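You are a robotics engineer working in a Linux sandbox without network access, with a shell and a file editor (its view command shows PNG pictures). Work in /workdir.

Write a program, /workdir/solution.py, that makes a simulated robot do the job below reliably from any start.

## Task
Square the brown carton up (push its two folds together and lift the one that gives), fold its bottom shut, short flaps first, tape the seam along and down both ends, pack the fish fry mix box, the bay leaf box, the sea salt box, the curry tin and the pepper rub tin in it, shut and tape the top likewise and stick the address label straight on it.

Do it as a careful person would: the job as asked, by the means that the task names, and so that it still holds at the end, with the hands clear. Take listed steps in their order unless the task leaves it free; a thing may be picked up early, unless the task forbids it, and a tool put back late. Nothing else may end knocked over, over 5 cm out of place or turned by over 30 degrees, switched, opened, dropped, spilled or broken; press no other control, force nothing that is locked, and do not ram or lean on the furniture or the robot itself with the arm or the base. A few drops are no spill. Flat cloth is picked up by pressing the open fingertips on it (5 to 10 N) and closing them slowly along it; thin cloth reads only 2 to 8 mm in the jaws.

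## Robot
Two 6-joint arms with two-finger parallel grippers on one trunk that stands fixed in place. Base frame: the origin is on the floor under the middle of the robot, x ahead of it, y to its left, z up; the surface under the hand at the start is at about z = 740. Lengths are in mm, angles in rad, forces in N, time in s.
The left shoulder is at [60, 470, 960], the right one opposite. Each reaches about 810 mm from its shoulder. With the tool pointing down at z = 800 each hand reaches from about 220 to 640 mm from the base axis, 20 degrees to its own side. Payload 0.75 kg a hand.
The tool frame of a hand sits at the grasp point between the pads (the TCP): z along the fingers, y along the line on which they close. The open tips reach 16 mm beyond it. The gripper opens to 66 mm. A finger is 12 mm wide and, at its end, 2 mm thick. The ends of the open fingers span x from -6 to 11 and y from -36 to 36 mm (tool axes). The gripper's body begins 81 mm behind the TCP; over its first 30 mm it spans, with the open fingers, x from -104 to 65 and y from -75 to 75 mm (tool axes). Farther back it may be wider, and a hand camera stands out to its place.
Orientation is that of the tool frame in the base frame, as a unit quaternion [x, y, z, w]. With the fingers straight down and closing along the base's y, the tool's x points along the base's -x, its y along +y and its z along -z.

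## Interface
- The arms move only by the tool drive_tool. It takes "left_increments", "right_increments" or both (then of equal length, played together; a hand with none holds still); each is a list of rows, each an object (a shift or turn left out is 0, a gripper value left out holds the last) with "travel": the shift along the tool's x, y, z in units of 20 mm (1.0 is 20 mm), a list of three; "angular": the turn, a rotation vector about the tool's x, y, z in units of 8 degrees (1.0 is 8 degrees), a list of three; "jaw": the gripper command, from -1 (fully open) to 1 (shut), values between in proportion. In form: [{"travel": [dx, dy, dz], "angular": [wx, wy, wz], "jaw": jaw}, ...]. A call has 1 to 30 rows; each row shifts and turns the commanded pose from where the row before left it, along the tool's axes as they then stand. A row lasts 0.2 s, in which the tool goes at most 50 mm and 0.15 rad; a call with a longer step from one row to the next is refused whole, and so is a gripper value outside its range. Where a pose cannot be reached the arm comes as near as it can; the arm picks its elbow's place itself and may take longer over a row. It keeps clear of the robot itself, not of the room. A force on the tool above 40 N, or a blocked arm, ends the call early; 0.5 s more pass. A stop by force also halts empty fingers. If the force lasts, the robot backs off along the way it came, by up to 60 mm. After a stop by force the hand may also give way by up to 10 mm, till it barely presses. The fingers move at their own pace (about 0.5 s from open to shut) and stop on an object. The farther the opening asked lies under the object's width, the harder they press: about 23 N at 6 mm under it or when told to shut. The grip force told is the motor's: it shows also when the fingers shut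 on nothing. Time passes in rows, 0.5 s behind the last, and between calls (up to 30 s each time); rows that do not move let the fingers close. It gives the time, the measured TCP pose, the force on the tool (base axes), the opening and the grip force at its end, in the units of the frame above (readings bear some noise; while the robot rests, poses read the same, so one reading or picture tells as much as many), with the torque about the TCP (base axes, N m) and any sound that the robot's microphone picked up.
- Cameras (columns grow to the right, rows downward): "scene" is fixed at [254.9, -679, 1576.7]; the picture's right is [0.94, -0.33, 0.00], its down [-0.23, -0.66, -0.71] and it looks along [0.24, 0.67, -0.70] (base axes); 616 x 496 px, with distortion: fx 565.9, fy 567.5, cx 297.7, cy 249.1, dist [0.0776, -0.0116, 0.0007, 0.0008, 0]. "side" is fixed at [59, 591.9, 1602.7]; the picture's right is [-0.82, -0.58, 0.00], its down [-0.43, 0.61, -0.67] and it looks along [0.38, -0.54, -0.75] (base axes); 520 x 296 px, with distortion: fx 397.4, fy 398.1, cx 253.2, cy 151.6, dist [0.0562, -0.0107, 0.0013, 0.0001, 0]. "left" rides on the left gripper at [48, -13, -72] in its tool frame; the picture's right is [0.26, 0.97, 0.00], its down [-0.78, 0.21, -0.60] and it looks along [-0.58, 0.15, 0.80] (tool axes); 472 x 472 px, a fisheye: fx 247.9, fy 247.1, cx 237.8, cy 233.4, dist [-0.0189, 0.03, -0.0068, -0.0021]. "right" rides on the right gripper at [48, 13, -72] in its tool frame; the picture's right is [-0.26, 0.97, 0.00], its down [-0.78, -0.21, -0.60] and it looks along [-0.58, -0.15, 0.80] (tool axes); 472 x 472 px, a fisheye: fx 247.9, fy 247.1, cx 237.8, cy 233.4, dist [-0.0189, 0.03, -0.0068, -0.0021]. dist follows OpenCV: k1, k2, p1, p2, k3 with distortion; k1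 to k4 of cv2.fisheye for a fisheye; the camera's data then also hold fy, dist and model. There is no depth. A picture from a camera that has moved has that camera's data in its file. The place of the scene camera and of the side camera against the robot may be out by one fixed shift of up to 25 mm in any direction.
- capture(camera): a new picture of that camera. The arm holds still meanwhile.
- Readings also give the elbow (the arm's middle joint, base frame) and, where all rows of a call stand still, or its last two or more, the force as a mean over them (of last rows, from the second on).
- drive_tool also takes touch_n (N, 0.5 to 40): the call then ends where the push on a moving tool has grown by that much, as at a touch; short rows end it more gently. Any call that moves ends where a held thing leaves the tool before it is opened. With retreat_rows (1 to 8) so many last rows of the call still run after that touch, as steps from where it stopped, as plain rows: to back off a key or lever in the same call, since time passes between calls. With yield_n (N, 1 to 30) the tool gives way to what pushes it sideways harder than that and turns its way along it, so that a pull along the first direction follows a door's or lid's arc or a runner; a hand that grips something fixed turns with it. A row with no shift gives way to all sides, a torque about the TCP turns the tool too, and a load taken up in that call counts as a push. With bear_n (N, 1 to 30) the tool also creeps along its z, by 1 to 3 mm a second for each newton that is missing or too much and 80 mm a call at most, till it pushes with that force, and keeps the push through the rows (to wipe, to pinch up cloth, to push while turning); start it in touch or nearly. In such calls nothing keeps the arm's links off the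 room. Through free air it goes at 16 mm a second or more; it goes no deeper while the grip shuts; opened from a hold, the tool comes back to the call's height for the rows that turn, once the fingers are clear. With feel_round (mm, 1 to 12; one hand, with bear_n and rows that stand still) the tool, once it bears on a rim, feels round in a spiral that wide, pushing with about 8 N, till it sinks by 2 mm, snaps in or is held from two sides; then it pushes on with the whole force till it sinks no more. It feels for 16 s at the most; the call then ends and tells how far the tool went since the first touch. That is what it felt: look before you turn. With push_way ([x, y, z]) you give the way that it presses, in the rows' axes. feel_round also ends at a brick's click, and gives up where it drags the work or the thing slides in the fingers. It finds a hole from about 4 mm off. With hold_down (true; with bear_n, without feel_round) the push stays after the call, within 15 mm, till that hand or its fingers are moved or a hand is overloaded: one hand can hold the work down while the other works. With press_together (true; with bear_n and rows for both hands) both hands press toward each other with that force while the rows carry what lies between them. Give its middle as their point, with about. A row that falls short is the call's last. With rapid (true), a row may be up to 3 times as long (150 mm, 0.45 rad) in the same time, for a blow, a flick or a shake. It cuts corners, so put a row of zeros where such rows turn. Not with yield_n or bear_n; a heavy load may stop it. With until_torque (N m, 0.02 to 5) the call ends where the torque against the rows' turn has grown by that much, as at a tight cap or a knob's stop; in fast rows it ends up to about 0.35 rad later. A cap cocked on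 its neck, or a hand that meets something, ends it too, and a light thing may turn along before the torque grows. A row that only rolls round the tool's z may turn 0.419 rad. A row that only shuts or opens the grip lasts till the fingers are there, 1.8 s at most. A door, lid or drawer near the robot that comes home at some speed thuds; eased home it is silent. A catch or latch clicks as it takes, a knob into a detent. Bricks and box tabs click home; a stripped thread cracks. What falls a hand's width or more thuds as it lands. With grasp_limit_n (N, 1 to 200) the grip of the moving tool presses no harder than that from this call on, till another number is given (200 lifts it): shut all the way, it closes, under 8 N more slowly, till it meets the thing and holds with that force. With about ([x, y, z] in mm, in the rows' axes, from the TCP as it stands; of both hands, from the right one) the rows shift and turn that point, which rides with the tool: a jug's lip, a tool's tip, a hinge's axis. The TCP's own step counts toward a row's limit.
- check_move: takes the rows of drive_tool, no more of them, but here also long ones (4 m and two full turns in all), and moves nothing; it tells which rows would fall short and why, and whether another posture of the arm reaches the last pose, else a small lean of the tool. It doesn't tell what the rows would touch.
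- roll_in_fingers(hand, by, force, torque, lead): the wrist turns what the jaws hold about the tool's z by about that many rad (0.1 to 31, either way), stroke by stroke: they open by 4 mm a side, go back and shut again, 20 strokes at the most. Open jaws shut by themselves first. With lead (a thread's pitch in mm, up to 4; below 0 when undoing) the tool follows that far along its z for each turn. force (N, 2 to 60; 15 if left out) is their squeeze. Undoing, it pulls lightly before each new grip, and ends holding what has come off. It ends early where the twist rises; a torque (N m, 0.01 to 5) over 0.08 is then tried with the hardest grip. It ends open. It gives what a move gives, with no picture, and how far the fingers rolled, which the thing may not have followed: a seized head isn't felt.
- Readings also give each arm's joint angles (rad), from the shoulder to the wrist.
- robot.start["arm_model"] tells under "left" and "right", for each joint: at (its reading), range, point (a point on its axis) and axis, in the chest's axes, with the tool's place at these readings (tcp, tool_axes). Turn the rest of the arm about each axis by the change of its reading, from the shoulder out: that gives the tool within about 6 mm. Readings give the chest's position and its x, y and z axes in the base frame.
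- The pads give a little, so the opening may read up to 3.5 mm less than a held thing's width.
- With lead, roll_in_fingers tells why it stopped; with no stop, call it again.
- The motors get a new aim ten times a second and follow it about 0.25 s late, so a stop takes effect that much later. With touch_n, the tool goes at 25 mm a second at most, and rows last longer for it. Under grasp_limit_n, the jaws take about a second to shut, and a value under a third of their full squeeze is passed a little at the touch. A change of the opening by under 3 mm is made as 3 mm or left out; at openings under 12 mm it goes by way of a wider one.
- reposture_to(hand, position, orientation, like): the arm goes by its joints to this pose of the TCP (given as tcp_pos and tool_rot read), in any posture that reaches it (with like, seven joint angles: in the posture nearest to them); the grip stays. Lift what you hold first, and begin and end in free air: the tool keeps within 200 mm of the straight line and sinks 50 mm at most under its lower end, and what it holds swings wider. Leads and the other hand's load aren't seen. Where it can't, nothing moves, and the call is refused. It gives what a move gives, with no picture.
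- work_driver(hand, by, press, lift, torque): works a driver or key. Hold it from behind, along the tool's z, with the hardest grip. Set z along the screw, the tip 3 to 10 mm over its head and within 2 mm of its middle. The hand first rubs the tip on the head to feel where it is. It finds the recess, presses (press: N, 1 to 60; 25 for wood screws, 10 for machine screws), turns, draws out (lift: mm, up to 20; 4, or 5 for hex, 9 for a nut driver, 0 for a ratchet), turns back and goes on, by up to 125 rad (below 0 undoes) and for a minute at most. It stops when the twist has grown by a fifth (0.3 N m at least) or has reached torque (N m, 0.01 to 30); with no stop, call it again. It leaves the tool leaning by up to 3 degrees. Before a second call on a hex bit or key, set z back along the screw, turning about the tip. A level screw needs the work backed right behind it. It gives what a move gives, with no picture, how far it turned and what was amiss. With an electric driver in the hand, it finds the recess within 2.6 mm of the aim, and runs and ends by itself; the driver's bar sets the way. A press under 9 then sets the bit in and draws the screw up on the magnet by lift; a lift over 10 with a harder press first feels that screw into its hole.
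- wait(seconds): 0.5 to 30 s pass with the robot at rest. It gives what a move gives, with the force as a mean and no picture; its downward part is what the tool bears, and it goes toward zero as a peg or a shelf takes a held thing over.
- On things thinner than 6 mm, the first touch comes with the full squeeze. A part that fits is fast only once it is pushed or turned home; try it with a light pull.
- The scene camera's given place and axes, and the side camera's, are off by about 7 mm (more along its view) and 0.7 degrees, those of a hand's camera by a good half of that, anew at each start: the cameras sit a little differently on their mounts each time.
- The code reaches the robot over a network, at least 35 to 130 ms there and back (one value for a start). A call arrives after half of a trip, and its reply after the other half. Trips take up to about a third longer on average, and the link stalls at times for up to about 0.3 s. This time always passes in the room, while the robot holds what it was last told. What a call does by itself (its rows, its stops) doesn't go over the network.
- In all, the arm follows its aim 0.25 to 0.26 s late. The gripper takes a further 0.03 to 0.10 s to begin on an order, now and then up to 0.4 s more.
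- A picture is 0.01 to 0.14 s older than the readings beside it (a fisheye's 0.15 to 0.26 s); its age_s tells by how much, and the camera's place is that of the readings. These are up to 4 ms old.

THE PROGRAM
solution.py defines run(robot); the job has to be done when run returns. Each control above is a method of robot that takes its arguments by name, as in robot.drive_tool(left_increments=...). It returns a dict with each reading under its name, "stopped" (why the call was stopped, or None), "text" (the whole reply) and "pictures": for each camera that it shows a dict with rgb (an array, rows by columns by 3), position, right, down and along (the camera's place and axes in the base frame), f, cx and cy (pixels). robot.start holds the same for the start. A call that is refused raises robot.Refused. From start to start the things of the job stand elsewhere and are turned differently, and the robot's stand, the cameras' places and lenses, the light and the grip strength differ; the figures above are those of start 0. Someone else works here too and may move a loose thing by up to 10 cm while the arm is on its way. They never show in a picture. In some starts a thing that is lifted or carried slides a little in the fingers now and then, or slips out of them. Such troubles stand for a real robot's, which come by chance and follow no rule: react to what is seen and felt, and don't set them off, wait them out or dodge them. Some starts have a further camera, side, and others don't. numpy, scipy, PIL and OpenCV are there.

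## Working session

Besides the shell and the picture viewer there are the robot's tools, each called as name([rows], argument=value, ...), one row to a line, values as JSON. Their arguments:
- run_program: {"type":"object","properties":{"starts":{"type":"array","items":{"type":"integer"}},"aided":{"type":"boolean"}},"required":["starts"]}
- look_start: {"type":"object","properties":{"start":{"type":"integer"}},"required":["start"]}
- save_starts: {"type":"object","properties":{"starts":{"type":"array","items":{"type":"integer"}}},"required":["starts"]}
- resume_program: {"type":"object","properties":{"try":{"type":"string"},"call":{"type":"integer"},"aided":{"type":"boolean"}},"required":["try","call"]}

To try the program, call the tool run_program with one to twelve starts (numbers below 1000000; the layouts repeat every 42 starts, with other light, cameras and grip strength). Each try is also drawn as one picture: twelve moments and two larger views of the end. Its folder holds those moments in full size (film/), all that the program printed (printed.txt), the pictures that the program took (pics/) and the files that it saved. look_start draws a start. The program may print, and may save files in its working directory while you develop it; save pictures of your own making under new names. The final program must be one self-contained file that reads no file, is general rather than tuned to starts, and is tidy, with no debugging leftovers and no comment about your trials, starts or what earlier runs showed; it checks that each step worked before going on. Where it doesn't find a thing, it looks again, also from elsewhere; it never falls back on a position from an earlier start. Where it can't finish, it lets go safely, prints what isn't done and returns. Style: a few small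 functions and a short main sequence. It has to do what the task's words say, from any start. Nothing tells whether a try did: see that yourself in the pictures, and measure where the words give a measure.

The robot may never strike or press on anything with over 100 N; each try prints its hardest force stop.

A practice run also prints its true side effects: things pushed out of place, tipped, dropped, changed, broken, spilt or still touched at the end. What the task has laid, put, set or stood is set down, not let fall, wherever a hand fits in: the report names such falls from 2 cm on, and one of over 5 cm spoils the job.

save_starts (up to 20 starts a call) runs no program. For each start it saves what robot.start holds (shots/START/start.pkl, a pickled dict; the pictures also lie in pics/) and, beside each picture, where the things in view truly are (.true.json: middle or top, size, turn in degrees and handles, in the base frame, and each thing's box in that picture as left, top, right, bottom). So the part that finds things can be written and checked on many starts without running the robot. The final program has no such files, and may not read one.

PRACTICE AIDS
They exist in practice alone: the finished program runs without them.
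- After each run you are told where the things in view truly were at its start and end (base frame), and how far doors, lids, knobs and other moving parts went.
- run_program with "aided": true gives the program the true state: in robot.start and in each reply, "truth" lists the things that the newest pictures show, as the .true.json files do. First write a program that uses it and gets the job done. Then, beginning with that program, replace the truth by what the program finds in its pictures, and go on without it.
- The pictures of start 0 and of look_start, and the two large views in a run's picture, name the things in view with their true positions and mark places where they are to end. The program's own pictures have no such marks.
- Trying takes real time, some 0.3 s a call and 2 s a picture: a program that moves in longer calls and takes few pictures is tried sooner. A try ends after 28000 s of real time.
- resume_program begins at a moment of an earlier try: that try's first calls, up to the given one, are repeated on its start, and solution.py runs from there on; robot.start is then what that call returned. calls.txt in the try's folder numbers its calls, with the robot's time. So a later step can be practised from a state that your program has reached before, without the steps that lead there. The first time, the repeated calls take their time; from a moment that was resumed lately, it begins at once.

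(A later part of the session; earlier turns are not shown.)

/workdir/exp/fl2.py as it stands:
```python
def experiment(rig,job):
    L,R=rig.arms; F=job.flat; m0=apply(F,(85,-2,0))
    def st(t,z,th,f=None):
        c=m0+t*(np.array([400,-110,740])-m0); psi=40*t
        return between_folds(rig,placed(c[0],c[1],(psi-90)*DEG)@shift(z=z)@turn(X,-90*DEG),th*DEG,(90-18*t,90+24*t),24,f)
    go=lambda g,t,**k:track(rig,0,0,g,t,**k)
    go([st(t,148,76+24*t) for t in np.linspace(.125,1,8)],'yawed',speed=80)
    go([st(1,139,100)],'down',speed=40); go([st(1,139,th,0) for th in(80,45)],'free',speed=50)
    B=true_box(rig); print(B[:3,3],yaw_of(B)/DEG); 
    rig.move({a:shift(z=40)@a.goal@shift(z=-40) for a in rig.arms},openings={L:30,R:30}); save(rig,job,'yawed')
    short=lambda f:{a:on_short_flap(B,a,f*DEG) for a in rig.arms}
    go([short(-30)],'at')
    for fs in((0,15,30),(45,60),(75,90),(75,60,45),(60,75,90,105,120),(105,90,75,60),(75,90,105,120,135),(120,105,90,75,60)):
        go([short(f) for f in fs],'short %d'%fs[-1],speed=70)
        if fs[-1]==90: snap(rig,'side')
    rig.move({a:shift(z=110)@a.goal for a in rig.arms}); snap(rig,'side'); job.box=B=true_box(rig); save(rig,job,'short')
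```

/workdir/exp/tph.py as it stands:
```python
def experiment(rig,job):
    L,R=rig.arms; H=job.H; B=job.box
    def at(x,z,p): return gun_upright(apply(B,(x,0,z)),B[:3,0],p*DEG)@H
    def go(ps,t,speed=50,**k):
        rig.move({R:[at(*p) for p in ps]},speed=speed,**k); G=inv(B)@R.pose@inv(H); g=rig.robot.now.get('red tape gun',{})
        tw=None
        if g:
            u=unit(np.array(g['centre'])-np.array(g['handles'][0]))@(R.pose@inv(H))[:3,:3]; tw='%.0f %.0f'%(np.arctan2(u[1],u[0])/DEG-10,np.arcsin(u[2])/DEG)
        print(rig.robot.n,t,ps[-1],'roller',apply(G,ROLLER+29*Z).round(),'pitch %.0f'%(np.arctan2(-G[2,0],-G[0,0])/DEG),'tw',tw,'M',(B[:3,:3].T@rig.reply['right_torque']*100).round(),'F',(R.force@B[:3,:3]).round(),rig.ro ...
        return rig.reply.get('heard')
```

```bash
cd /workdir && wc -l src/* exp/w1.py exp/sq21.py exp/fl2.py exp/fl11.py exp/tph.py && cat src/00_geometry.py src/10_arm.py
```

```text
   86 src/00_geometry.py
  193 src/10_arm.py
   65 src/20_vision.py
  133 src/30_calibrate.py
   37 src/40_square.py
   79 src/45_flaps.py
   23 src/50_gun.py
   66 src/dev.py
   47 exp/w1.py
   32 exp/sq21.py
   16 exp/fl2.py
   25 exp/fl11.py
   10 exp/tph.py
  812 total
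"""Set up, pack, tape and label a carton with two arms."""
import cv2
import numpy as np
from scipy.ndimage import map_coordinates
from scipy.optimize import least_squares
from scipy.spatial.transform import Rotation

X, Y, Z = np.eye(3)
DEG = np.pi / 180
TABLE = 740.0


class Failed(Exception):
    """A step did not work and cannot be put right."""


# ---------------------------------------------------------------- geometry

def unit(v):
    return np.asarray(v, float) / np.linalg.norm(v)


def rot(vector):
    return cv2.Rodrigues(np.array(vector, float))[0]


def rotvec(R):
    return Rotation.from_matrix(R[:3, :3]).as_rotvec()


def pose(p=(0, 0, 0), R=np.eye(3)):
    T = np.eye(4)
    T[:3, :3], T[:3, 3] = R, p
    return T


def shift(x=0.0, y=0.0, z=0.0):
    return pose((x, y, z))


def turn(axis, angle, about=(0, 0, 0)):
    R = rot(np.asarray(axis, float) * angle)
    return pose(about - R @ about, R)


def inv(T):
    return pose(-T[:3, :3].T @ T[:3, 3], T[:3, :3].T)


def apply(T, points):
    return np.asarray(points, float) @ T[:3, :3].T + T[:3, 3]


def placed(x, y, yaw, z=TABLE):
    return pose((x, y, z), rot(Z * yaw))


def yaw_of(T):
    return np.arctan2(T[1, 0], T[0, 0])


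def wrap(angle, period=2 * np.pi):
    return (angle + period / 2) % period - period / 2


def tool(p, along, closing, point=(0, 0, 0)):
    """Tool pose with the fingers `along`, closing along `closing` and the tool's `point` at p."""
    z = unit(along)
    y = unit(closing - z * (z @ closing))
    R = np.column_stack([np.cross(y, z), y, z])
    return pose(p - R @ point, R)


def between(A, B, t):
    R = A[:3, :3] @ rot(rotvec(inv(A) @ B) * t)
    return pose(A[:3, 3] + t * (B - A)[:3, 3], R)


def gap(A, B):
    """Distance and angle between two poses."""
    return np.linalg.norm((A - B)[:3, 3]), np.linalg.norm(rotvec(inv(A) @ B))


def skew(v):
    return np.array([[0, -v[2], v[1]], [v[2], 0, -v[0]], [-v[1], v[0], 0]])


# ---------------------------------------------------------------- arms

LOW = np.array([-3.054, -1.815, 0.035, -3.054, -1.833, -3.054])
HIGH = np.array([3.054, 1.222, 3.107, 3.054, 2.199, 3.054])
UPPER_ARM, ELBOW_SET, FOREARM, HAND = np.hypot(60, 300), np.arctan2(60, 300), 300.0, 199.7
REST = np.array([0.6, 0.4, 1.6, 0.0, 1.2, 0.0])
STIFFNESS = np.array([72, 130, 200, 41, 60, 20]) * 1000.0
# Spread of the calibration terms: joint zeros, joint scales, droop, base shift and tilt, camera shift and tilt.
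SPREAD = np.r_[np.array([0.6, 0.6, 0.6, 2, 2, 2]) * DEG, [0.5 * DEG] * 6, [0.2 * DEG] * 4,
               [3.0] * 3, [0.3 * DEG] * 3, 2.5, 2.5, 6.0, [0.4 * DEG] * 3]


class Arm:
    """One arm: kinematics, its calibration and the pose that it was last told."""

    def __init__(self, name, side, reply):
        self.name, self.side = name, side
        self.shoulder = np.array([60.0, 470.0 * side, 960.0])
        self.terms = np.zeros(len(SPREAD))
        self.update(reply)
        self.aim = self.read

    def update(self, reply):
        def value(key):
            return np.array(reply[f"{self.name}_{key}"], float)
        self.read = pose(value("tcp_pos"), Rotation.from_quat(value("tool_rot")).as_matrix())
        self.q = np.delete(value("joint angles"), 2)
        self.force, self.opening = value("contact_force"), float(value("opening"))

    def chain(self, q):
        """Tool pose, and a point and the axis of each joint."""
        R, points, axes = np.eye(3), [self.shoulder], []
        links = ((0, 0, 0), (60, 0, 300), (0, 0, FOREARM), (0, 0, 0), (0, 0, 0), (0, 0, HAND))
        roll = -self.side * Z
        for angle, axis, link in zip(q, (roll, Y, Y, roll, Y, roll), links):
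            axes.append(R @ axis)
            R = R @ rot(axis * angle)
            points.append(points[-1] + R @ link)
        return pose(points[-1], R), np.array(points[:-1]), np.array(axes)

    def solve(self, T, flipped=False):
        """Joint angles for a tool pose, or None beyond the arm's reach."""
        w = T[:3, 3] - HAND * T[:3, 2] - self.shoulder
        c = (w @ w - UPPER_ARM ** 2 - FOREARM ** 2) / (2 * UPPER_ARM * FOREARM)
        if abs(c) > 1:
            return None
        yaw, bend, s = np.arctan2(w[1], w[0]), np.arccos(c), -1 if flipped else 1
        lean = np.arctan2(np.hypot(w[0], w[1]), w[2]) - np.arctan2(FOREARM * np.sin(bend), UPPER_ARM + FOREARM * c)
        M = (rot(Z * yaw) @ rot(Y * (lean + bend))).T @ T[:3, :3]
        return np.array([-self.side * yaw, lean - ELBOW_SET, bend + ELBOW_SET,
                         -self.side * np.arctan2(s * M[1, 2], s * M[0, 2]), s * np.arccos(np.clip(M[2, 2], -1, 1)),
                         -self.side * np.arctan2(s * M[2, 1], -s * M[2, 0])])

    def slack(self, T):
        """How far (rad) a pose stays from joint limits, full stretch and a straight wrist."""
        q = self.solve(T)
        if q is None:
            return -1.0
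        return min((q - LOW).min(), (HIGH - q).min(), q[2] - 0.4, q[4] - 0.2)

    def basis(self, q):
        """Effect of each calibration term on the tool (shift at the TCP, turn), without the camera's terms."""
        T, points, axes = self.chain(q)
        J = np.vstack([np.cross(axes, T[:3, 3] - points).T, axes.T])
        masses = ((0.8, 0.3 * points[1] + 0.7 * points[2], 2), (0.75, (points[2] + points[3]) / 2, 4),
                  (0.85, apply(T, (-8, 0, -115)), 6))
        load = np.array([sum(np.cross(p - points[j], -0.00981 * m * Z) @ axes[j] for m, p, n in masses if j < n)
                         for j in range(6)])
        base = np.block([[np.eye(3), -skew(T[:3, 3] - self.shoulder)], [np.zeros((3, 3)), np.eye(3)]])
        return np.hstack([J, J * (q - REST), (J * load)[:, 1:5], base])

    def corrected(self, read, q):
        """True tool pose for a pose that the motors read."""
        error = self.basis(q) @ self.terms[:-6]
        return pose(read[:3, 3] + error[:3], rot(error[3:]) @ read[:3, :3])

    def as_read(self, T):
        """Pose that the motors read when the tool truly is at T."""
        read = T
        for _ in range(2):
            q = self.solve(read)
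            if q is None:
                raise Failed(f"the {self.name} arm cannot reach {np.round(T[:3, 3])}")
            error = self.basis(q) @ self.terms[:-6]
            read = pose(T[:3, 3] - error[:3], rot(-error[3:]) @ T[:3, :3])
        return read

    def pressing(self, T, force):
        """Goal at which the soft joints make the tool, held back at T, push with `force`."""
        q = self.solve(T)
        if q is None:
            return T
        _, points, axes = self.chain(q)
        J = np.cross(axes, T[:3, 3] - points)
        bend = J @ force / STIFFNESS
        return pose(T[:3, 3] + bend @ J, rot(bend @ axes) @ T[:3, :3])

    @property
    def pose(self):
        return self.corrected(self.read, self.q)

    @property
    def goal(self):
        """True pose that belongs to the commanded one."""
        return self.corrected(self.aim, self.q)


def jaw_for(opening):
    return float(np.clip(1 - opening / 33.0, -1, 1))


class Rig:
    """The robot: moves in true poses of the base frame, and takes pictures."""

    def __init__(self, robot):
        self.robot, self.reply = robot, robot.start
        self.left, self.right = Arm("left", 1, robot.start), Arm("right", -1, robot.start)
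        self.arms = (self.left, self.right)
        self.fixed = {name: np.eye(4) for name in ("scene", "side") if name in robot.start["pictures"]}

    def note(self, reply):
        self.reply = reply
        for arm in self.arms:
            arm.update(reply)
        return reply["stopped"]

    def play(self, aims, openings=None, **options):
        """Send one commanded pose per row for each arm in `aims`. Returns why it stopped, if it did."""
        for first in range(0, len(next(iter(aims.values()))), 30):
            rows = {}
            for arm, path in aims.items():
                rows[arm.name + "_increments"] = part = []
                for T in path[first:first + 30]:
                    step, arm.aim = inv(arm.aim) @ T, T
                    part.append({"travel": list(step[:3, 3] / 20), "angular": list(rotvec(step) / (8 * DEG))})
                if openings and arm in openings:
                    part[0]["jaw"] = jaw_for(openings[arm])
            stopped = self.note(self.robot.drive_tool(**rows, **options))
            if "out of reach" in self.reply["text"]:
                stopped = stopped or "out of reach"
            if stopped:
                for arm in aims if stopped == "out of reach" else self.arms:
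                    arm.aim = arm.read
                return stopped
        return None

    def move(self, ways, speed=150, openings=None, **options):
        """Go straight through the waypoints of each arm (equally many), at `speed` mm/s at most."""
        ways = {arm: [arm.aim] + [arm.as_read(T) for T in (way if isinstance(way, list) else [way])]
                for arm, way in ways.items()}
        aims = {arm: [] for arm in ways}
        for k in range(1, len(next(iter(ways.values())))):
            gaps = np.max([gap(way[k - 1], way[k]) for way in ways.values()], axis=0)
            count = int(np.ceil(max(gaps[0] / (0.2 * speed), gaps[1] / min(0.14, speed / 900), 1e-3)))
            for arm, way in ways.items():
                aims[arm] += [between(way[k - 1], way[k], (i + 1) / count) for i in range(count)]
        return self.play(aims, openings, **options)

    def swing(self, goals, openings=None):
        """Go to a pose of each arm evenly by its joints."""
        ends = {arm: (arm.solve(arm.aim), arm.solve(arm.as_read(T))) for arm, T in goals.items()}
        count = 2
        while True:
            aims = {arm: [arm.chain(a + (b - a) * t)[0] for t in np.linspace(0, 1, count + 1)]
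                    for arm, (a, b) in ends.items()}
            worst = np.max([gap(A, B) for path in aims.values() for A, B in zip(path, path[1:])], axis=0)
            need = max(worst[0] / 42, worst[1] / 0.14)
            if need <= 1:
                return self.play({arm: path[1:] for arm, path in aims.items()}, openings)
            count = int(count * need) + 1

    def settle(self, goals, within=1.2):
        """Take out what friction and droop leave between the tools and their goals."""
        for _ in range(4):
            aims = {}
            for arm, T in goals.items():
                off, angle = gap(arm.pose, T)
                if off > within or angle > 0.8 * DEG:
                    step = inv(arm.pose) @ T
                    aims[arm] = [arm.aim @ between(np.eye(4), step, min(0.9, 30 / off, 0.12 / angle))]
            if not aims or self.play(aims):
                return

    def grip(self, openings, **options):
        return self.play({arm: [arm.aim] * 3 for arm in openings}, openings, **options)

    def look(self, camera):
        """A new picture of a fixed camera (by name) or of an arm's camera."""
        name = camera if isinstance(camera, str) else camera.name
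        view = View(self.robot.capture(camera=name)["pictures"][name])
        return view.moved(self.fixed[name] @ view.T) if name in self.fixed else view.on(camera)
```

```bash
cd /workdir && cat src/20_vision.py src/30_calibrate.py src/40_square.py
```

```text
# ---------------------------------------------------------------- pictures

class View:
    """A picture with its camera."""

    def __init__(self, picture):
        self.rgb = np.asarray(picture["rgb"])
        axes = np.column_stack([picture[key] for key in ("right", "down", "along")])
        self.T = pose(picture["position"], Rotation.from_matrix(axes).as_matrix())
        self.focal = np.array([picture["f"], picture.get("fy", picture["f"])], float)
        self.centre = np.array([picture["cx"], picture["cy"]], float)
        self.dist = np.array(picture.get("dist", np.zeros(5)), float)
        self.fisheye = picture.get("model") == "fisheye"

    def moved(self, T):
        view = object.__new__(View)
        view.__dict__.update(self.__dict__, T=T)
        return view

    def on(self, arm):
        """The same picture with its camera where the arm's calibration puts it."""
        self.given, self.read, self.q, self.opening = self.T, arm.read, arm.q, arm.opening
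        return self.recalibrated(arm)

    def recalibrated(self, arm):
        self.tool = arm.corrected(self.read, self.q)
        return self.moved(self.tool @ inv(self.read) @ self.given @ pose(arm.terms[-6:-3], rot(arm.terms[-3:])))

    def project(self, points):
        x, y, z = np.moveaxis((np.asarray(points, float) - self.T[:3, 3]) @ self.T[:3, :3], -1, 0)
        k = self.dist
        if self.fisheye:
            r = np.hypot(x, y) + 1e-9
            t = np.arctan2(r, z)
            scale = np.minimum(t, 1.5) * np.polyval([*k[3::-1], 1], np.minimum(t, 1.2) ** 2) / r
            u, v = x * scale, y * scale
        else:
            x, y = np.clip(x / np.maximum(z, 1), -2, 2), np.clip(y / np.maximum(z, 1), -2, 2)
            r2 = np.minimum(x * x + y * y, 1.5)
            scale = np.polyval([k[4], k[1], k[0], 1], r2)
            u = x * scale + 2 * k[2] * x * y + k[3] * (r2 + 2 * x * x)
            v = y * scale + 2 * k[3] * x * y + k[2] * (r2 + 2 * y * y)
        return np.stack([u, v], -1) * self.focal + self.centre

    def inside(self, pixels, margin=3):
        ok = ((pixels >= margin) & (pixels < np.array(self.rgb.shape[1::-1]) - margin)).all(-1)
        return ok & (np.linalg.norm(pixels - self.centre, axis=-1) < 252) if self.fisheye else ok

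    def rays(self, pixels):
        K = np.array([[self.focal[0], 0, self.centre[0]], [0, self.focal[1], self.centre[1]], [0, 0, 1]])
        undistort = cv2.fisheye.undistortPoints if self.fisheye else cv2.undistortPoints
        flat = undistort(np.array(pixels, float).reshape(-1, 1, 2), K, self.dist).reshape(-1, 2)
        return np.c_[flat, np.ones(len(flat))] @ self.T[:3, :3].T

    def on_level(self, pixels, z):
        rays = self.rays(pixels)
        return self.T[:3, 3] + rays * ((z - self.T[2, 3]) / rays[:, 2:])

    def sample(self, image, pixels):
        """Values of an image of this view's size at pixels given in an array of two or three dimensions."""
        grid = np.asarray(pixels, np.float32).reshape(len(pixels), -1, 2)
        values = cv2.remap(image, grid[..., 0], grid[..., 1], cv2.INTER_LINEAR)
        return values.reshape(pixels.shape[:-1] + image.shape[2:])


# ---------------------------------------------------------------- the flat carton and self-calibration

def flat_edges():
    """Points on the flat carton's top face: place, inward direction, and kind (0 rim, 1 slot, 2 crease)."""
    lines = []
    for s in (1, -1):
        lines += [((-110, s * 131.5, 6.9), (42, s * 131.5, 12.7), -s * Y, 0),
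                  ((58, s * 135.5, 13.5), (282, s * 135.5, 13), -s * Y, 0),
                  ((287, s * 55, 12.5), (287, s * 130, 12.5), -X, 0),
                  ((-117, s * 55, 6.5), (-117, s * 125, 6.5), X, 0),
                  ((50, s * 55, 13), (50, s * 125, 13), X, 1),
                  ((-110, s * 46.5, 6.9), (42, s * 46.5, 12.7), Y, 2),
                  ((58, s * 50.5, 13.5), (282, s * 50.5, 13), Y, 2)]
    points = np.vstack([np.linspace(a, b, 14) for a, b, _, _ in lines])
    return points, np.repeat([line[2] for line in lines], 14, 0), np.repeat([line[3] for line in lines], 14)


def profiles(view, image, points, inward, along, reach):
    """An image sampled across edges: the profiles, their offsets, and the pixels with their normals."""
    pixels = view.project(points)
    tangent = view.project(points + along) - pixels
    tangent /= np.linalg.norm(tangent, axis=1, keepdims=True) + 1e-9
    normal = tangent[:, ::-1] * [-1, 1]
    normal *= np.where((normal * (view.project(points + inward) - pixels)).sum(1) < 0, -1, 1)[:, None]
    offsets = np.arange(-reach - 2, reach + 2.01, 0.25)
    across = pixels[:, None] + offsets[:, None] * normal[:, None]
    values = np.mean([view.sample(image, across + d * tangent[:, None]) for d in range(-2, 3)], axis=0)
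    return values, offsets[8:-8], pixels, normal


def gripper_mask(view):
    """Where a picture is dull and grey, as the robot is."""
    rgb = cv2.GaussianBlur(view.rgb, (0, 0), 1).astype(np.float32)
    dull = (rgb[..., 0] - rgb[..., 2] < 12) & (rgb[..., 1] < 150)
    return cv2.dilate(cv2.morphologyEx(dull.astype(np.uint8), cv2.MORPH_OPEN, np.ones((7, 7))), np.ones((9, 9)))


def sight_flat(view, flat, reach):
    """Camera pose relative to the flat carton, with the information matrix of (shift, turn), or None."""
    grey = cv2.GaussianBlur(view.rgb[..., :2].mean(-1).astype(np.float32), (0, 0), 0.7)
    hidden, (points, inward, kind) = gripper_mask(view), flat_edges()
    start, x = inv(flat) @ view.T, np.zeros(6)

    def camera(x):
        return view.moved(pose(start[:3, 3] + x[:3], rot(x[3:]) @ start[:3, :3]))

    card = np.median(view.sample(grey, camera(x).project(points + 25 * inward)))
    for reach in [r for r in (26, 22, 18, 12, 8, 4, 2.5, 2.5) if r <= reach]:
        values, offsets, pixels, normal = profiles(camera(x), grey, points, inward, np.cross(inward, Z), reach)
        step = (values[:, 12:-4] - values[:, 4:-12]) * ((values[:, 16:] > 0.75 * card) | (reach <= 4))
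        line = (values[:, :-16] + values[:, 16:]) / 2 - values[:, 8:-8]
        score = np.where((kind == 0)[:, None], step, line)
        found = pixels + offsets[score.argmax(1), None] * normal
        ok = (score.max(1) > np.where(kind == 2, 3, 18)) & view.inside(found) & ((kind == 0) | (reach <= 4))
        ok &= view.sample(hidden, found) == 0
        if ok.sum() < 20:
            return None
        fit = least_squares(
            lambda x: np.r_[((camera(x).project(points[ok]) - found[ok]) * normal[ok]).sum(1), x[:3] / 30, x[3:] / 0.1],
            x, loss="cauchy", f_scale=max(0.4, reach / 6), x_scale=[1, 1, 1, 0.003, 0.003, 0.003])
        x = fit.x
    if (abs(fit.fun) < 0.7).sum() < max(70, 0.7 * ok.sum()):
        return None
    return camera(x).T, fit.jac.T @ fit.jac


def solve_calibration(rig, sights, flat):
    """Fit both arms' terms and the flat carton's place to the sights. Returns the place and each sight's misfit."""
    n = len(SPREAD)
    floor = np.diag([0.7] * 3 + [0.1 * DEG] * 3) ** 2
    for _ in range(4):
        H = np.diag(np.r_[SPREAD, SPREAD, 100, 100, 1] ** -2.0)
        g = -H @ np.r_[rig.left.terms, rig.right.terms, 0, 0, 0]
        misfits = []
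        for arm, view, relative, information in sights:
            believed, seen = view.recalibrated(arm).T, flat @ relative
            error = np.r_[(seen - believed)[:3, 3], rotvec(seen @ inv(believed))]
            lever = np.block([[np.eye(3), -skew((believed - view.tool)[:3, 3])], [np.zeros((3, 3)), np.eye(3)]])
            A = np.zeros((6, 2 * n + 3))
            first = rig.arms.index(arm) * n
            A[:, first:first + n] = np.hstack([lever @ arm.basis(view.q), np.kron(np.eye(2), believed[:3, :3])])
            A[:2, -3:-1], A[:, -1] = -np.eye(2), -np.r_[np.cross(Z, (seen - flat)[:3, 3]), Z]
            B = np.kron(np.eye(2), flat[:3, :3])
            W = np.linalg.inv(B @ np.linalg.inv(information) @ B.T * 0.5 + floor)
            misfits.append(np.sqrt(error @ W @ error / 6))
            H, g = H + A.T @ W @ A, g + A.T @ W @ error
        step = np.linalg.solve(H, g)
        rig.left.terms, rig.right.terms = rig.left.terms + step[:n], rig.right.terms + step[n:2 * n]
        flat = placed(*(flat[:2, 3] + step[-3:-1]), yaw_of(flat) + step[-1])
    return flat, np.array(misfits)


def gaze(eye, target, roll):
    """Tool pose that aims the hand's camera from about `eye` at `target`; at roll 0 the camera is uppermost."""
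    along = unit(np.subtract(target, eye))
    return tool(eye, along, np.cross(along, Z)) @ turn(Z, roll) @ turn(Y, 0.5) @ shift(-48, 0, 72)


def calibration_poses(arm, target):
    """Varied poses, high over the table, from which the hand's camera sees the whole flat carton."""
    poses = []
    for x, y, z, roll in ((380, 200, 1130, 0), (330, 330, 1030, -50), (470, 260, 1050, -80), (430, 150, 1150, -130),
                          (300, 220, 1060, 40), (400, 310, 1000, 80), (470, 210, 1100, 120), (340, 150, 1130, 150),
                          (420, 250, 1020, 20), (300, 290, 1120, -20)):
        eye = np.array([x, arm.side * y + 0.5 * target[1], z])
        poses.append(gaze(eye, target, arm.side * roll * DEG))
    return poses


def calibrate(rig, flat):
    """Find the arms' and cameras' errors from views of the flat carton. Returns the carton's place."""
    sights = []
    middle = apply(flat, (85, 0, 0))
    for k, poses in enumerate(zip(*[calibration_poses(arm, middle) for arm in rig.arms])):
        goals = {arm: T for arm, T in zip(rig.arms, poses) if arm.slack(T) > 0.1}
        if goals:
            rig.swing(goals)
            rig.note(rig.robot.wait(seconds=0.5))
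        for arm in goals:
            view = rig.look(arm)
            sight = sight_flat(view, flat, 26 if k < 3 else 12)
            if sight:
                sights.append((arm, view, *sight))
                flat, misfits = solve_calibration(rig, sights, flat)
    print("misfits", np.round(misfits, 1))
    for name in rig.fixed:
        view = rig.look(name)
        sight = sight_flat(view, flat, 22)
        if sight:
            rig.fixed[name] = flat @ sight[0] @ inv(view.T)
    return flat



# ---------------------------------------------------------------- squaring the carton up

LONG, SHORT = 240.0, 170.0
SQUEEZE, WALL_YIELD = 16.0, 220.0


def diagonal(opening):
    """Distance between the two folds when the walls stand open by this angle."""
    return np.hypot(LONG + SHORT * np.cos(opening), SHORT * np.sin(opening))


def fold_tip(arm):
    """Edge of the outer fingertip, which pushes on a fold."""
    return np.array([4.0, 33.0 * arm.side, 16.0])


def at_fold(frame, arm, a, z, lean):
    """Open hand, leaning outward, with its outer fingertip at (a, 0, z) of a frame."""
    s, c = arm.side * np.sin(lean), np.cos(lean)
    return frame @ tool(np.array([a, 0, z]), (s, 0, -c), -np.array([c, 0, s]), fold_tip(arm))


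def between_folds(rig, frame, opening, leans, raised=0.0, force=None):
    """Goals that hold the carton open by its folds, which lie on the frame's x axis."""
    span = diagonal(opening)
    if force is None:
        force = min(SQUEEZE, WALL_YIELD * span / (LONG * SHORT * np.sin(opening)))
    return {arm: arm.pressing(at_fold(frame, arm, -arm.side * (span / 2 + 1), 0, lean * DEG)
                              @ turn(Y, -raised * DEG, fold_tip(arm) + 7 * X), frame[:3, 0] * arm.side * force)
            for arm, lean in zip(rig.arms, leans)}


def fold_span(rig):
    left, right = (apply(arm.pose, fold_tip(arm)) for arm in rig.arms)
    return np.linalg.norm(left - right)
```

```bash
cd /workdir && cat src/45_flaps.py src/50_gun.py src/dev.py tools/build.py
```

```text
# ---------------------------------------------------------------- flaps
# Box frame: origin in the middle between the walls, x along the seam toward the left hand, z up.

def heading(azimuth):
    return np.array([np.cos(azimuth), np.sin(azimuth), 0.0])


def fingertips(p, outward, elevation, normal):
    """Hand, camera up, that comes from `outward` at an elevation and touches a face of that normal at p."""
    T = tool(p, -outward * np.cos(elevation) - Z * np.sin(elevation), np.cross(Z, outward))
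    return T @ shift(-np.clip(4 - 40 * (T[:3, 0] @ normal), -3, 11), 0, -16)


def on_flap(hinge, out, angle, radius):
    """Point on a flap's outer face, and its normal, when it is folded in by `angle`."""
    normal = out * np.cos(angle) + Z * np.sin(angle)
    return hinge + radius * (Z * np.cos(angle) - out * np.sin(angle)) + 2 * normal, normal


def on_short_flap(box, arm, angle):
    out = arm.side * X
    p, normal = on_flap(122 * out + 46.5 * Z, out, angle, 58)
    return box @ fingertips(p, out, np.interp(angle, [0, 2.4], [40, 72]) * DEG, normal)


def on_long_flap(box, arm, angle):
    out = -arm.side * Y
    p, normal = on_flap(87 * out + 50.5 * Z, out, angle, 68)
    return box @ fingertips(p, arm.side * heading(np.interp(angle, [0, 1], [-10, 5]) * DEG), 30 * DEG, normal)


def on_end_walls(rig, box, height, room=0.0, force=0.0):
    """Goals for shut fingertips on the two end walls."""
    goals = {}
    for arm in rig.arms:
        normal = arm.side * box[:3, 0]
        outward = unit(normal + 2 * arm.side * Y)
        T = fingertips(apply(box, (arm.side * (124 + room), 0, height)), outward, 25 * DEG, normal)
        goals[arm] = arm.pressing(T, -force * normal)
    return goals


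def path(goals):
    """From a list of goals for each arm to a list for each arm."""
    return {arm: [goal[arm] for goal in goals] for arm in goals[0]}


def astride(box, arm, x, y, z, roll, opening, down=0.0):
    """Open hand at its end of the box: one fingertip at (x, y, z) on the short flap, the other outside a long flap."""
    out, slope = arm.side * X, 24 * DEG
    T = tool(np.array([arm.side * x, -arm.side * y, z]), -out * np.cos(slope) - Z * np.sin(slope), np.cross(Z, out))
    return arm.pressing(box @ T @ turn(Z, roll * DEG) @ shift(-4, -1 - opening / 2, -16), -down * Z)


def on_roof(box, arm, x, angle, force):
    """Open hand whose one fingertip pushes its long flap; when that is shut, the other rests on the second flap."""
    p, normal = on_flap(-87 * arm.side * Y + 50.5 * Z, -arm.side * Y, angle * DEG, np.interp(angle, [45, 90], [66, 54]))
    T = tool(p + x * X, -arm.side * X - 1.2 * Z, arm.side * Y, (-3, -33, 16))
    return arm.pressing(box @ T, -force * box[:3, :3] @ normal)


def on_short(box, arm, x, y, z, down=0.0):
    return arm.pressing(box @ fingertips(np.array([arm.side * x, -arm.side * y, z]), arm.side * X, 35 * DEG, Z), -down * Z)


CORNER = np.array([124.0, -89.0, 0.0])


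def on_corners(rig, box, height, room=0.0, force=0.0, slope=20 * DEG):
    """Goals for the open hands astride two opposite upright edges of the box."""
    goals = {}
    for arm in rig.arms:
        out = arm.side * unit(X - Y)
        T = tool(arm.side * CORNER + (room - 33) * out + height * Z, -out * np.cos(slope) - Z * np.sin(slope),
                 np.cross(Z, out), (0, 0, 16))
        goals[arm] = arm.pressing(box @ T, -force * box[:3, :3] @ out)
    return goals


# ---------------------------------------------------------------- the tape gun
# Gun frame: x to the nose, z up along the roller while the gun lies on its side, origin on the table.

ROLLER = np.array([139.5, -47.5, 0.0])
ROLLER_RADIUS = 12.0
GUN_MID = 29.0
GUN_GRIP = tool(np.array([-52, -14, 29.0]), -Z, Y)


def gun_rolled(lying, t, heading):
    """The gun part t of the way from lying to standing on its roller, whose lower rim stays in place."""
    rim = apply(lying, ROLLER - ROLLER_RADIUS * Y)
    yaw = yaw_of(lying) + (heading - yaw_of(lying)) * t * t
    return (pose(rim, rot(Z * yaw)) @ turn(X, 80 * DEG * t) @ shift(y=ROLLER_RADIUS)
            @ turn(Z, -60 * DEG * t) @ pose(-ROLLER))


def gun_upright(centre, travel, pitch):
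    """The gun with its roller's middle at `centre`, to be drawn along `travel`, the handle raised by `pitch`."""
    frame = pose(centre, np.column_stack([-travel, Z, np.cross(-travel, Z)]))
    return frame @ turn(Z, -pitch) @ pose(-ROLLER - GUN_MID * Z)

# ---- DEV HARNESS
import pickle, base64, time, traceback
np.set_printoptions(precision=1, suppress=True, linewidth=200)
class Tap:
    def __init__(s, robot, n0=0):
        s.r=robot; s.n=n0; s.start=robot.start; s.Refused=robot.Refused; s.truth={}; s.t=robot.start.get('time_s'); s.keep(robot.start); s.log=[]
    def keep(s, rep):
        s.now={t['name']:t for t in rep.get('truth',[])}
        s.truth.update(s.now); s.t=rep.get('time_s',s.t)
    def __getattr__(s, name):
        def f(**kw):
            rep=getattr(s.r,name)(**kw); s.n+=1; s.keep(rep)
            s.log.append((s.n,name,{k:v for k,v in rep.items() if k not in('pictures','text')}))
            if rep.get('stopped'): print('  [%d] STOPPED'%s.n, rep['stopped'][:75])
            extra=[l for l in rep.get('text','').split('\n') if l and not l.startswith(('time_s','left_','right_','chest','taken','left joints','right joints','stopped','stops so far'))]
            if extra: print('  [%d]'%s.n, ' | '.join(extra)[:260])
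            return rep
        return f
def save(rig, job, tag=''):
    st=dict(arms={a.name:{k:v for k,v in a.__dict__.items()} for a in rig.arms}, rig={k:v for k,v in rig.__dict__.items() if k not in('robot','reply','left','right','arms')}, job=dict(job.__dict__), truth=rig.robot.truth)
    pickle.dump(st,open('state_%d.pkl'%rig.robot.n,'wb')); print('== CHECKPOINT',tag,'call',rig.robot.n,'t',rig.robot.t)
class Bag: pass
_note=Rig.note; DATA=[]
def _n(s,rep):
    r=_note(s,rep)
    if not r:
        for a in s.arms: DATA.append((s.robot.n,a.name,a.aim,a.read,a.q,a.force,rep[a.name+'_torque']))
    return r
Rig.note=_n
def boot(robot):
    if STATE is None: return Rig(Tap(robot)), (Job() if 'Job' in globals() else Bag())
    st=pickle.loads(base64.b64decode(STATE)); tap=Tap(robot,CALL0); tap.truth={**st['truth'],**tap.truth}
    rig=object.__new__(Rig); rig.robot=tap; rig.reply=robot.start
    for n in('left','right'):
        a=object.__new__(Arm); a.__dict__.update(st['arms'][n]); setattr(rig,n,a)
    rig.arms=(rig.left,rig.right); rig.__dict__.update(st['rig']); job=Job() if 'Job' in globals() else Bag(); job.__dict__.update(st['job'])
    return rig, job
def true_place(rig,name):
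    t=rig.robot.truth[name]; return placed(*t['centre'][:2],t['yaw']*DEG)
def tell(rig,tag=''):
    T=rig.robot.now; c=T.get('brown carton',{})
    ab=lambda n:''.join(w[0] for w in n.split()[2:]).upper()
    print('[%d] %s'%(rig.robot.n,tag),'C',c.get('centre'),c.get('yaw'),c.get('tilt'),' '.join('%s=%d'%(ab(n),t['now']) for n,t in sorted(T.items()) if 'now' in t and n.startswith('brown') and abs(t['now'])>=1),
          '| L',rig.left.pose[:3,3].round().astype(int),rig.left.force.round().astype(int),round(rig.left.opening),'R',rig.right.pose[:3,3].round().astype(int),rig.right.force.round().astype(int),round(rig.right.opening))
def snap(rig,*cams):
    return [rig.look(c) for c in (cams or ('scene',))]
def run(robot):
    import contextlib
    with open('out.txt','w') as f, contextlib.redirect_stdout(f):
        rig,job=boot(robot)
        try: experiment(rig,job)
        except Exception: print(traceback.format_exc()[-900:])
        save(rig,job,'end')
    pickle.dump(rig.robot.log,open('log.pkl','wb')); pickle.dump(DATA,open('data.pkl','wb'))
def true_box(rig,up=False):
    T=rig.robot.truth; c=T['brown carton']; u=np.array([np.cos(c['yaw']*DEG),np.sin(c['yaw']*DEG),0]); th=T['brown carton left wall']['now']*DEG
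    n=np.cross(Z,u)*(-1 if up else 1); p=np.array(c['centre'])+n*(2+85*np.sin(th))+u*85*np.cos(th)
    return placed(p[0],p[1],np.arctan2(-u[1],-u[0]),p[2])
def flaps(rig,t=''):
    T=rig.robot.now; c=T.get('brown carton',{})
    ab=lambda n:''.join(w[0] for w in n.split()[2:]).upper()
    print(rig.robot.n,t,'C',c.get('centre'),c.get('yaw'),c.get('tilt'),' '.join('%s=%.0f'%(ab(n),v['now']) for n,v in sorted(T.items()) if 'now' in v and n.startswith('brown') and abs(v['now'])>=1 and ab(n) not in('BW','RW')))
def track(rig,box,fn,goals,t='',**kw):
    w=path(goals); print('    slack',[round(float(min(a.slack(T) for T in w[a])),2) for a in w],end=' ')
    rig.move(w,**kw); flaps(rig,t)
#!/usr/bin/env python3
# build.py [exp/file.py [run_dir call]]  -> solution.py  (no args: final program)
import sys,glob,base64
src=''.join(open(f).read() for f in sorted(glob.glob('/workdir/src/[0-9]*.py')))
if len(sys.argv)>1:
    st='None';c=0
    if len(sys.argv)>2:
        c=int(sys.argv[3]); st=repr(base64.b64encode(open(f'/workdir/runs/{sys.argv[2]}/state_{c}.pkl','rb').read()).decode())
    src+=open('/workdir/src/dev.py').read()+f'\nSTATE={st}\nCALL0={c}\n'+open(sys.argv[1]).read()
compile(src,'s','exec'); open('/workdir/solution.py','w').write(src)
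```

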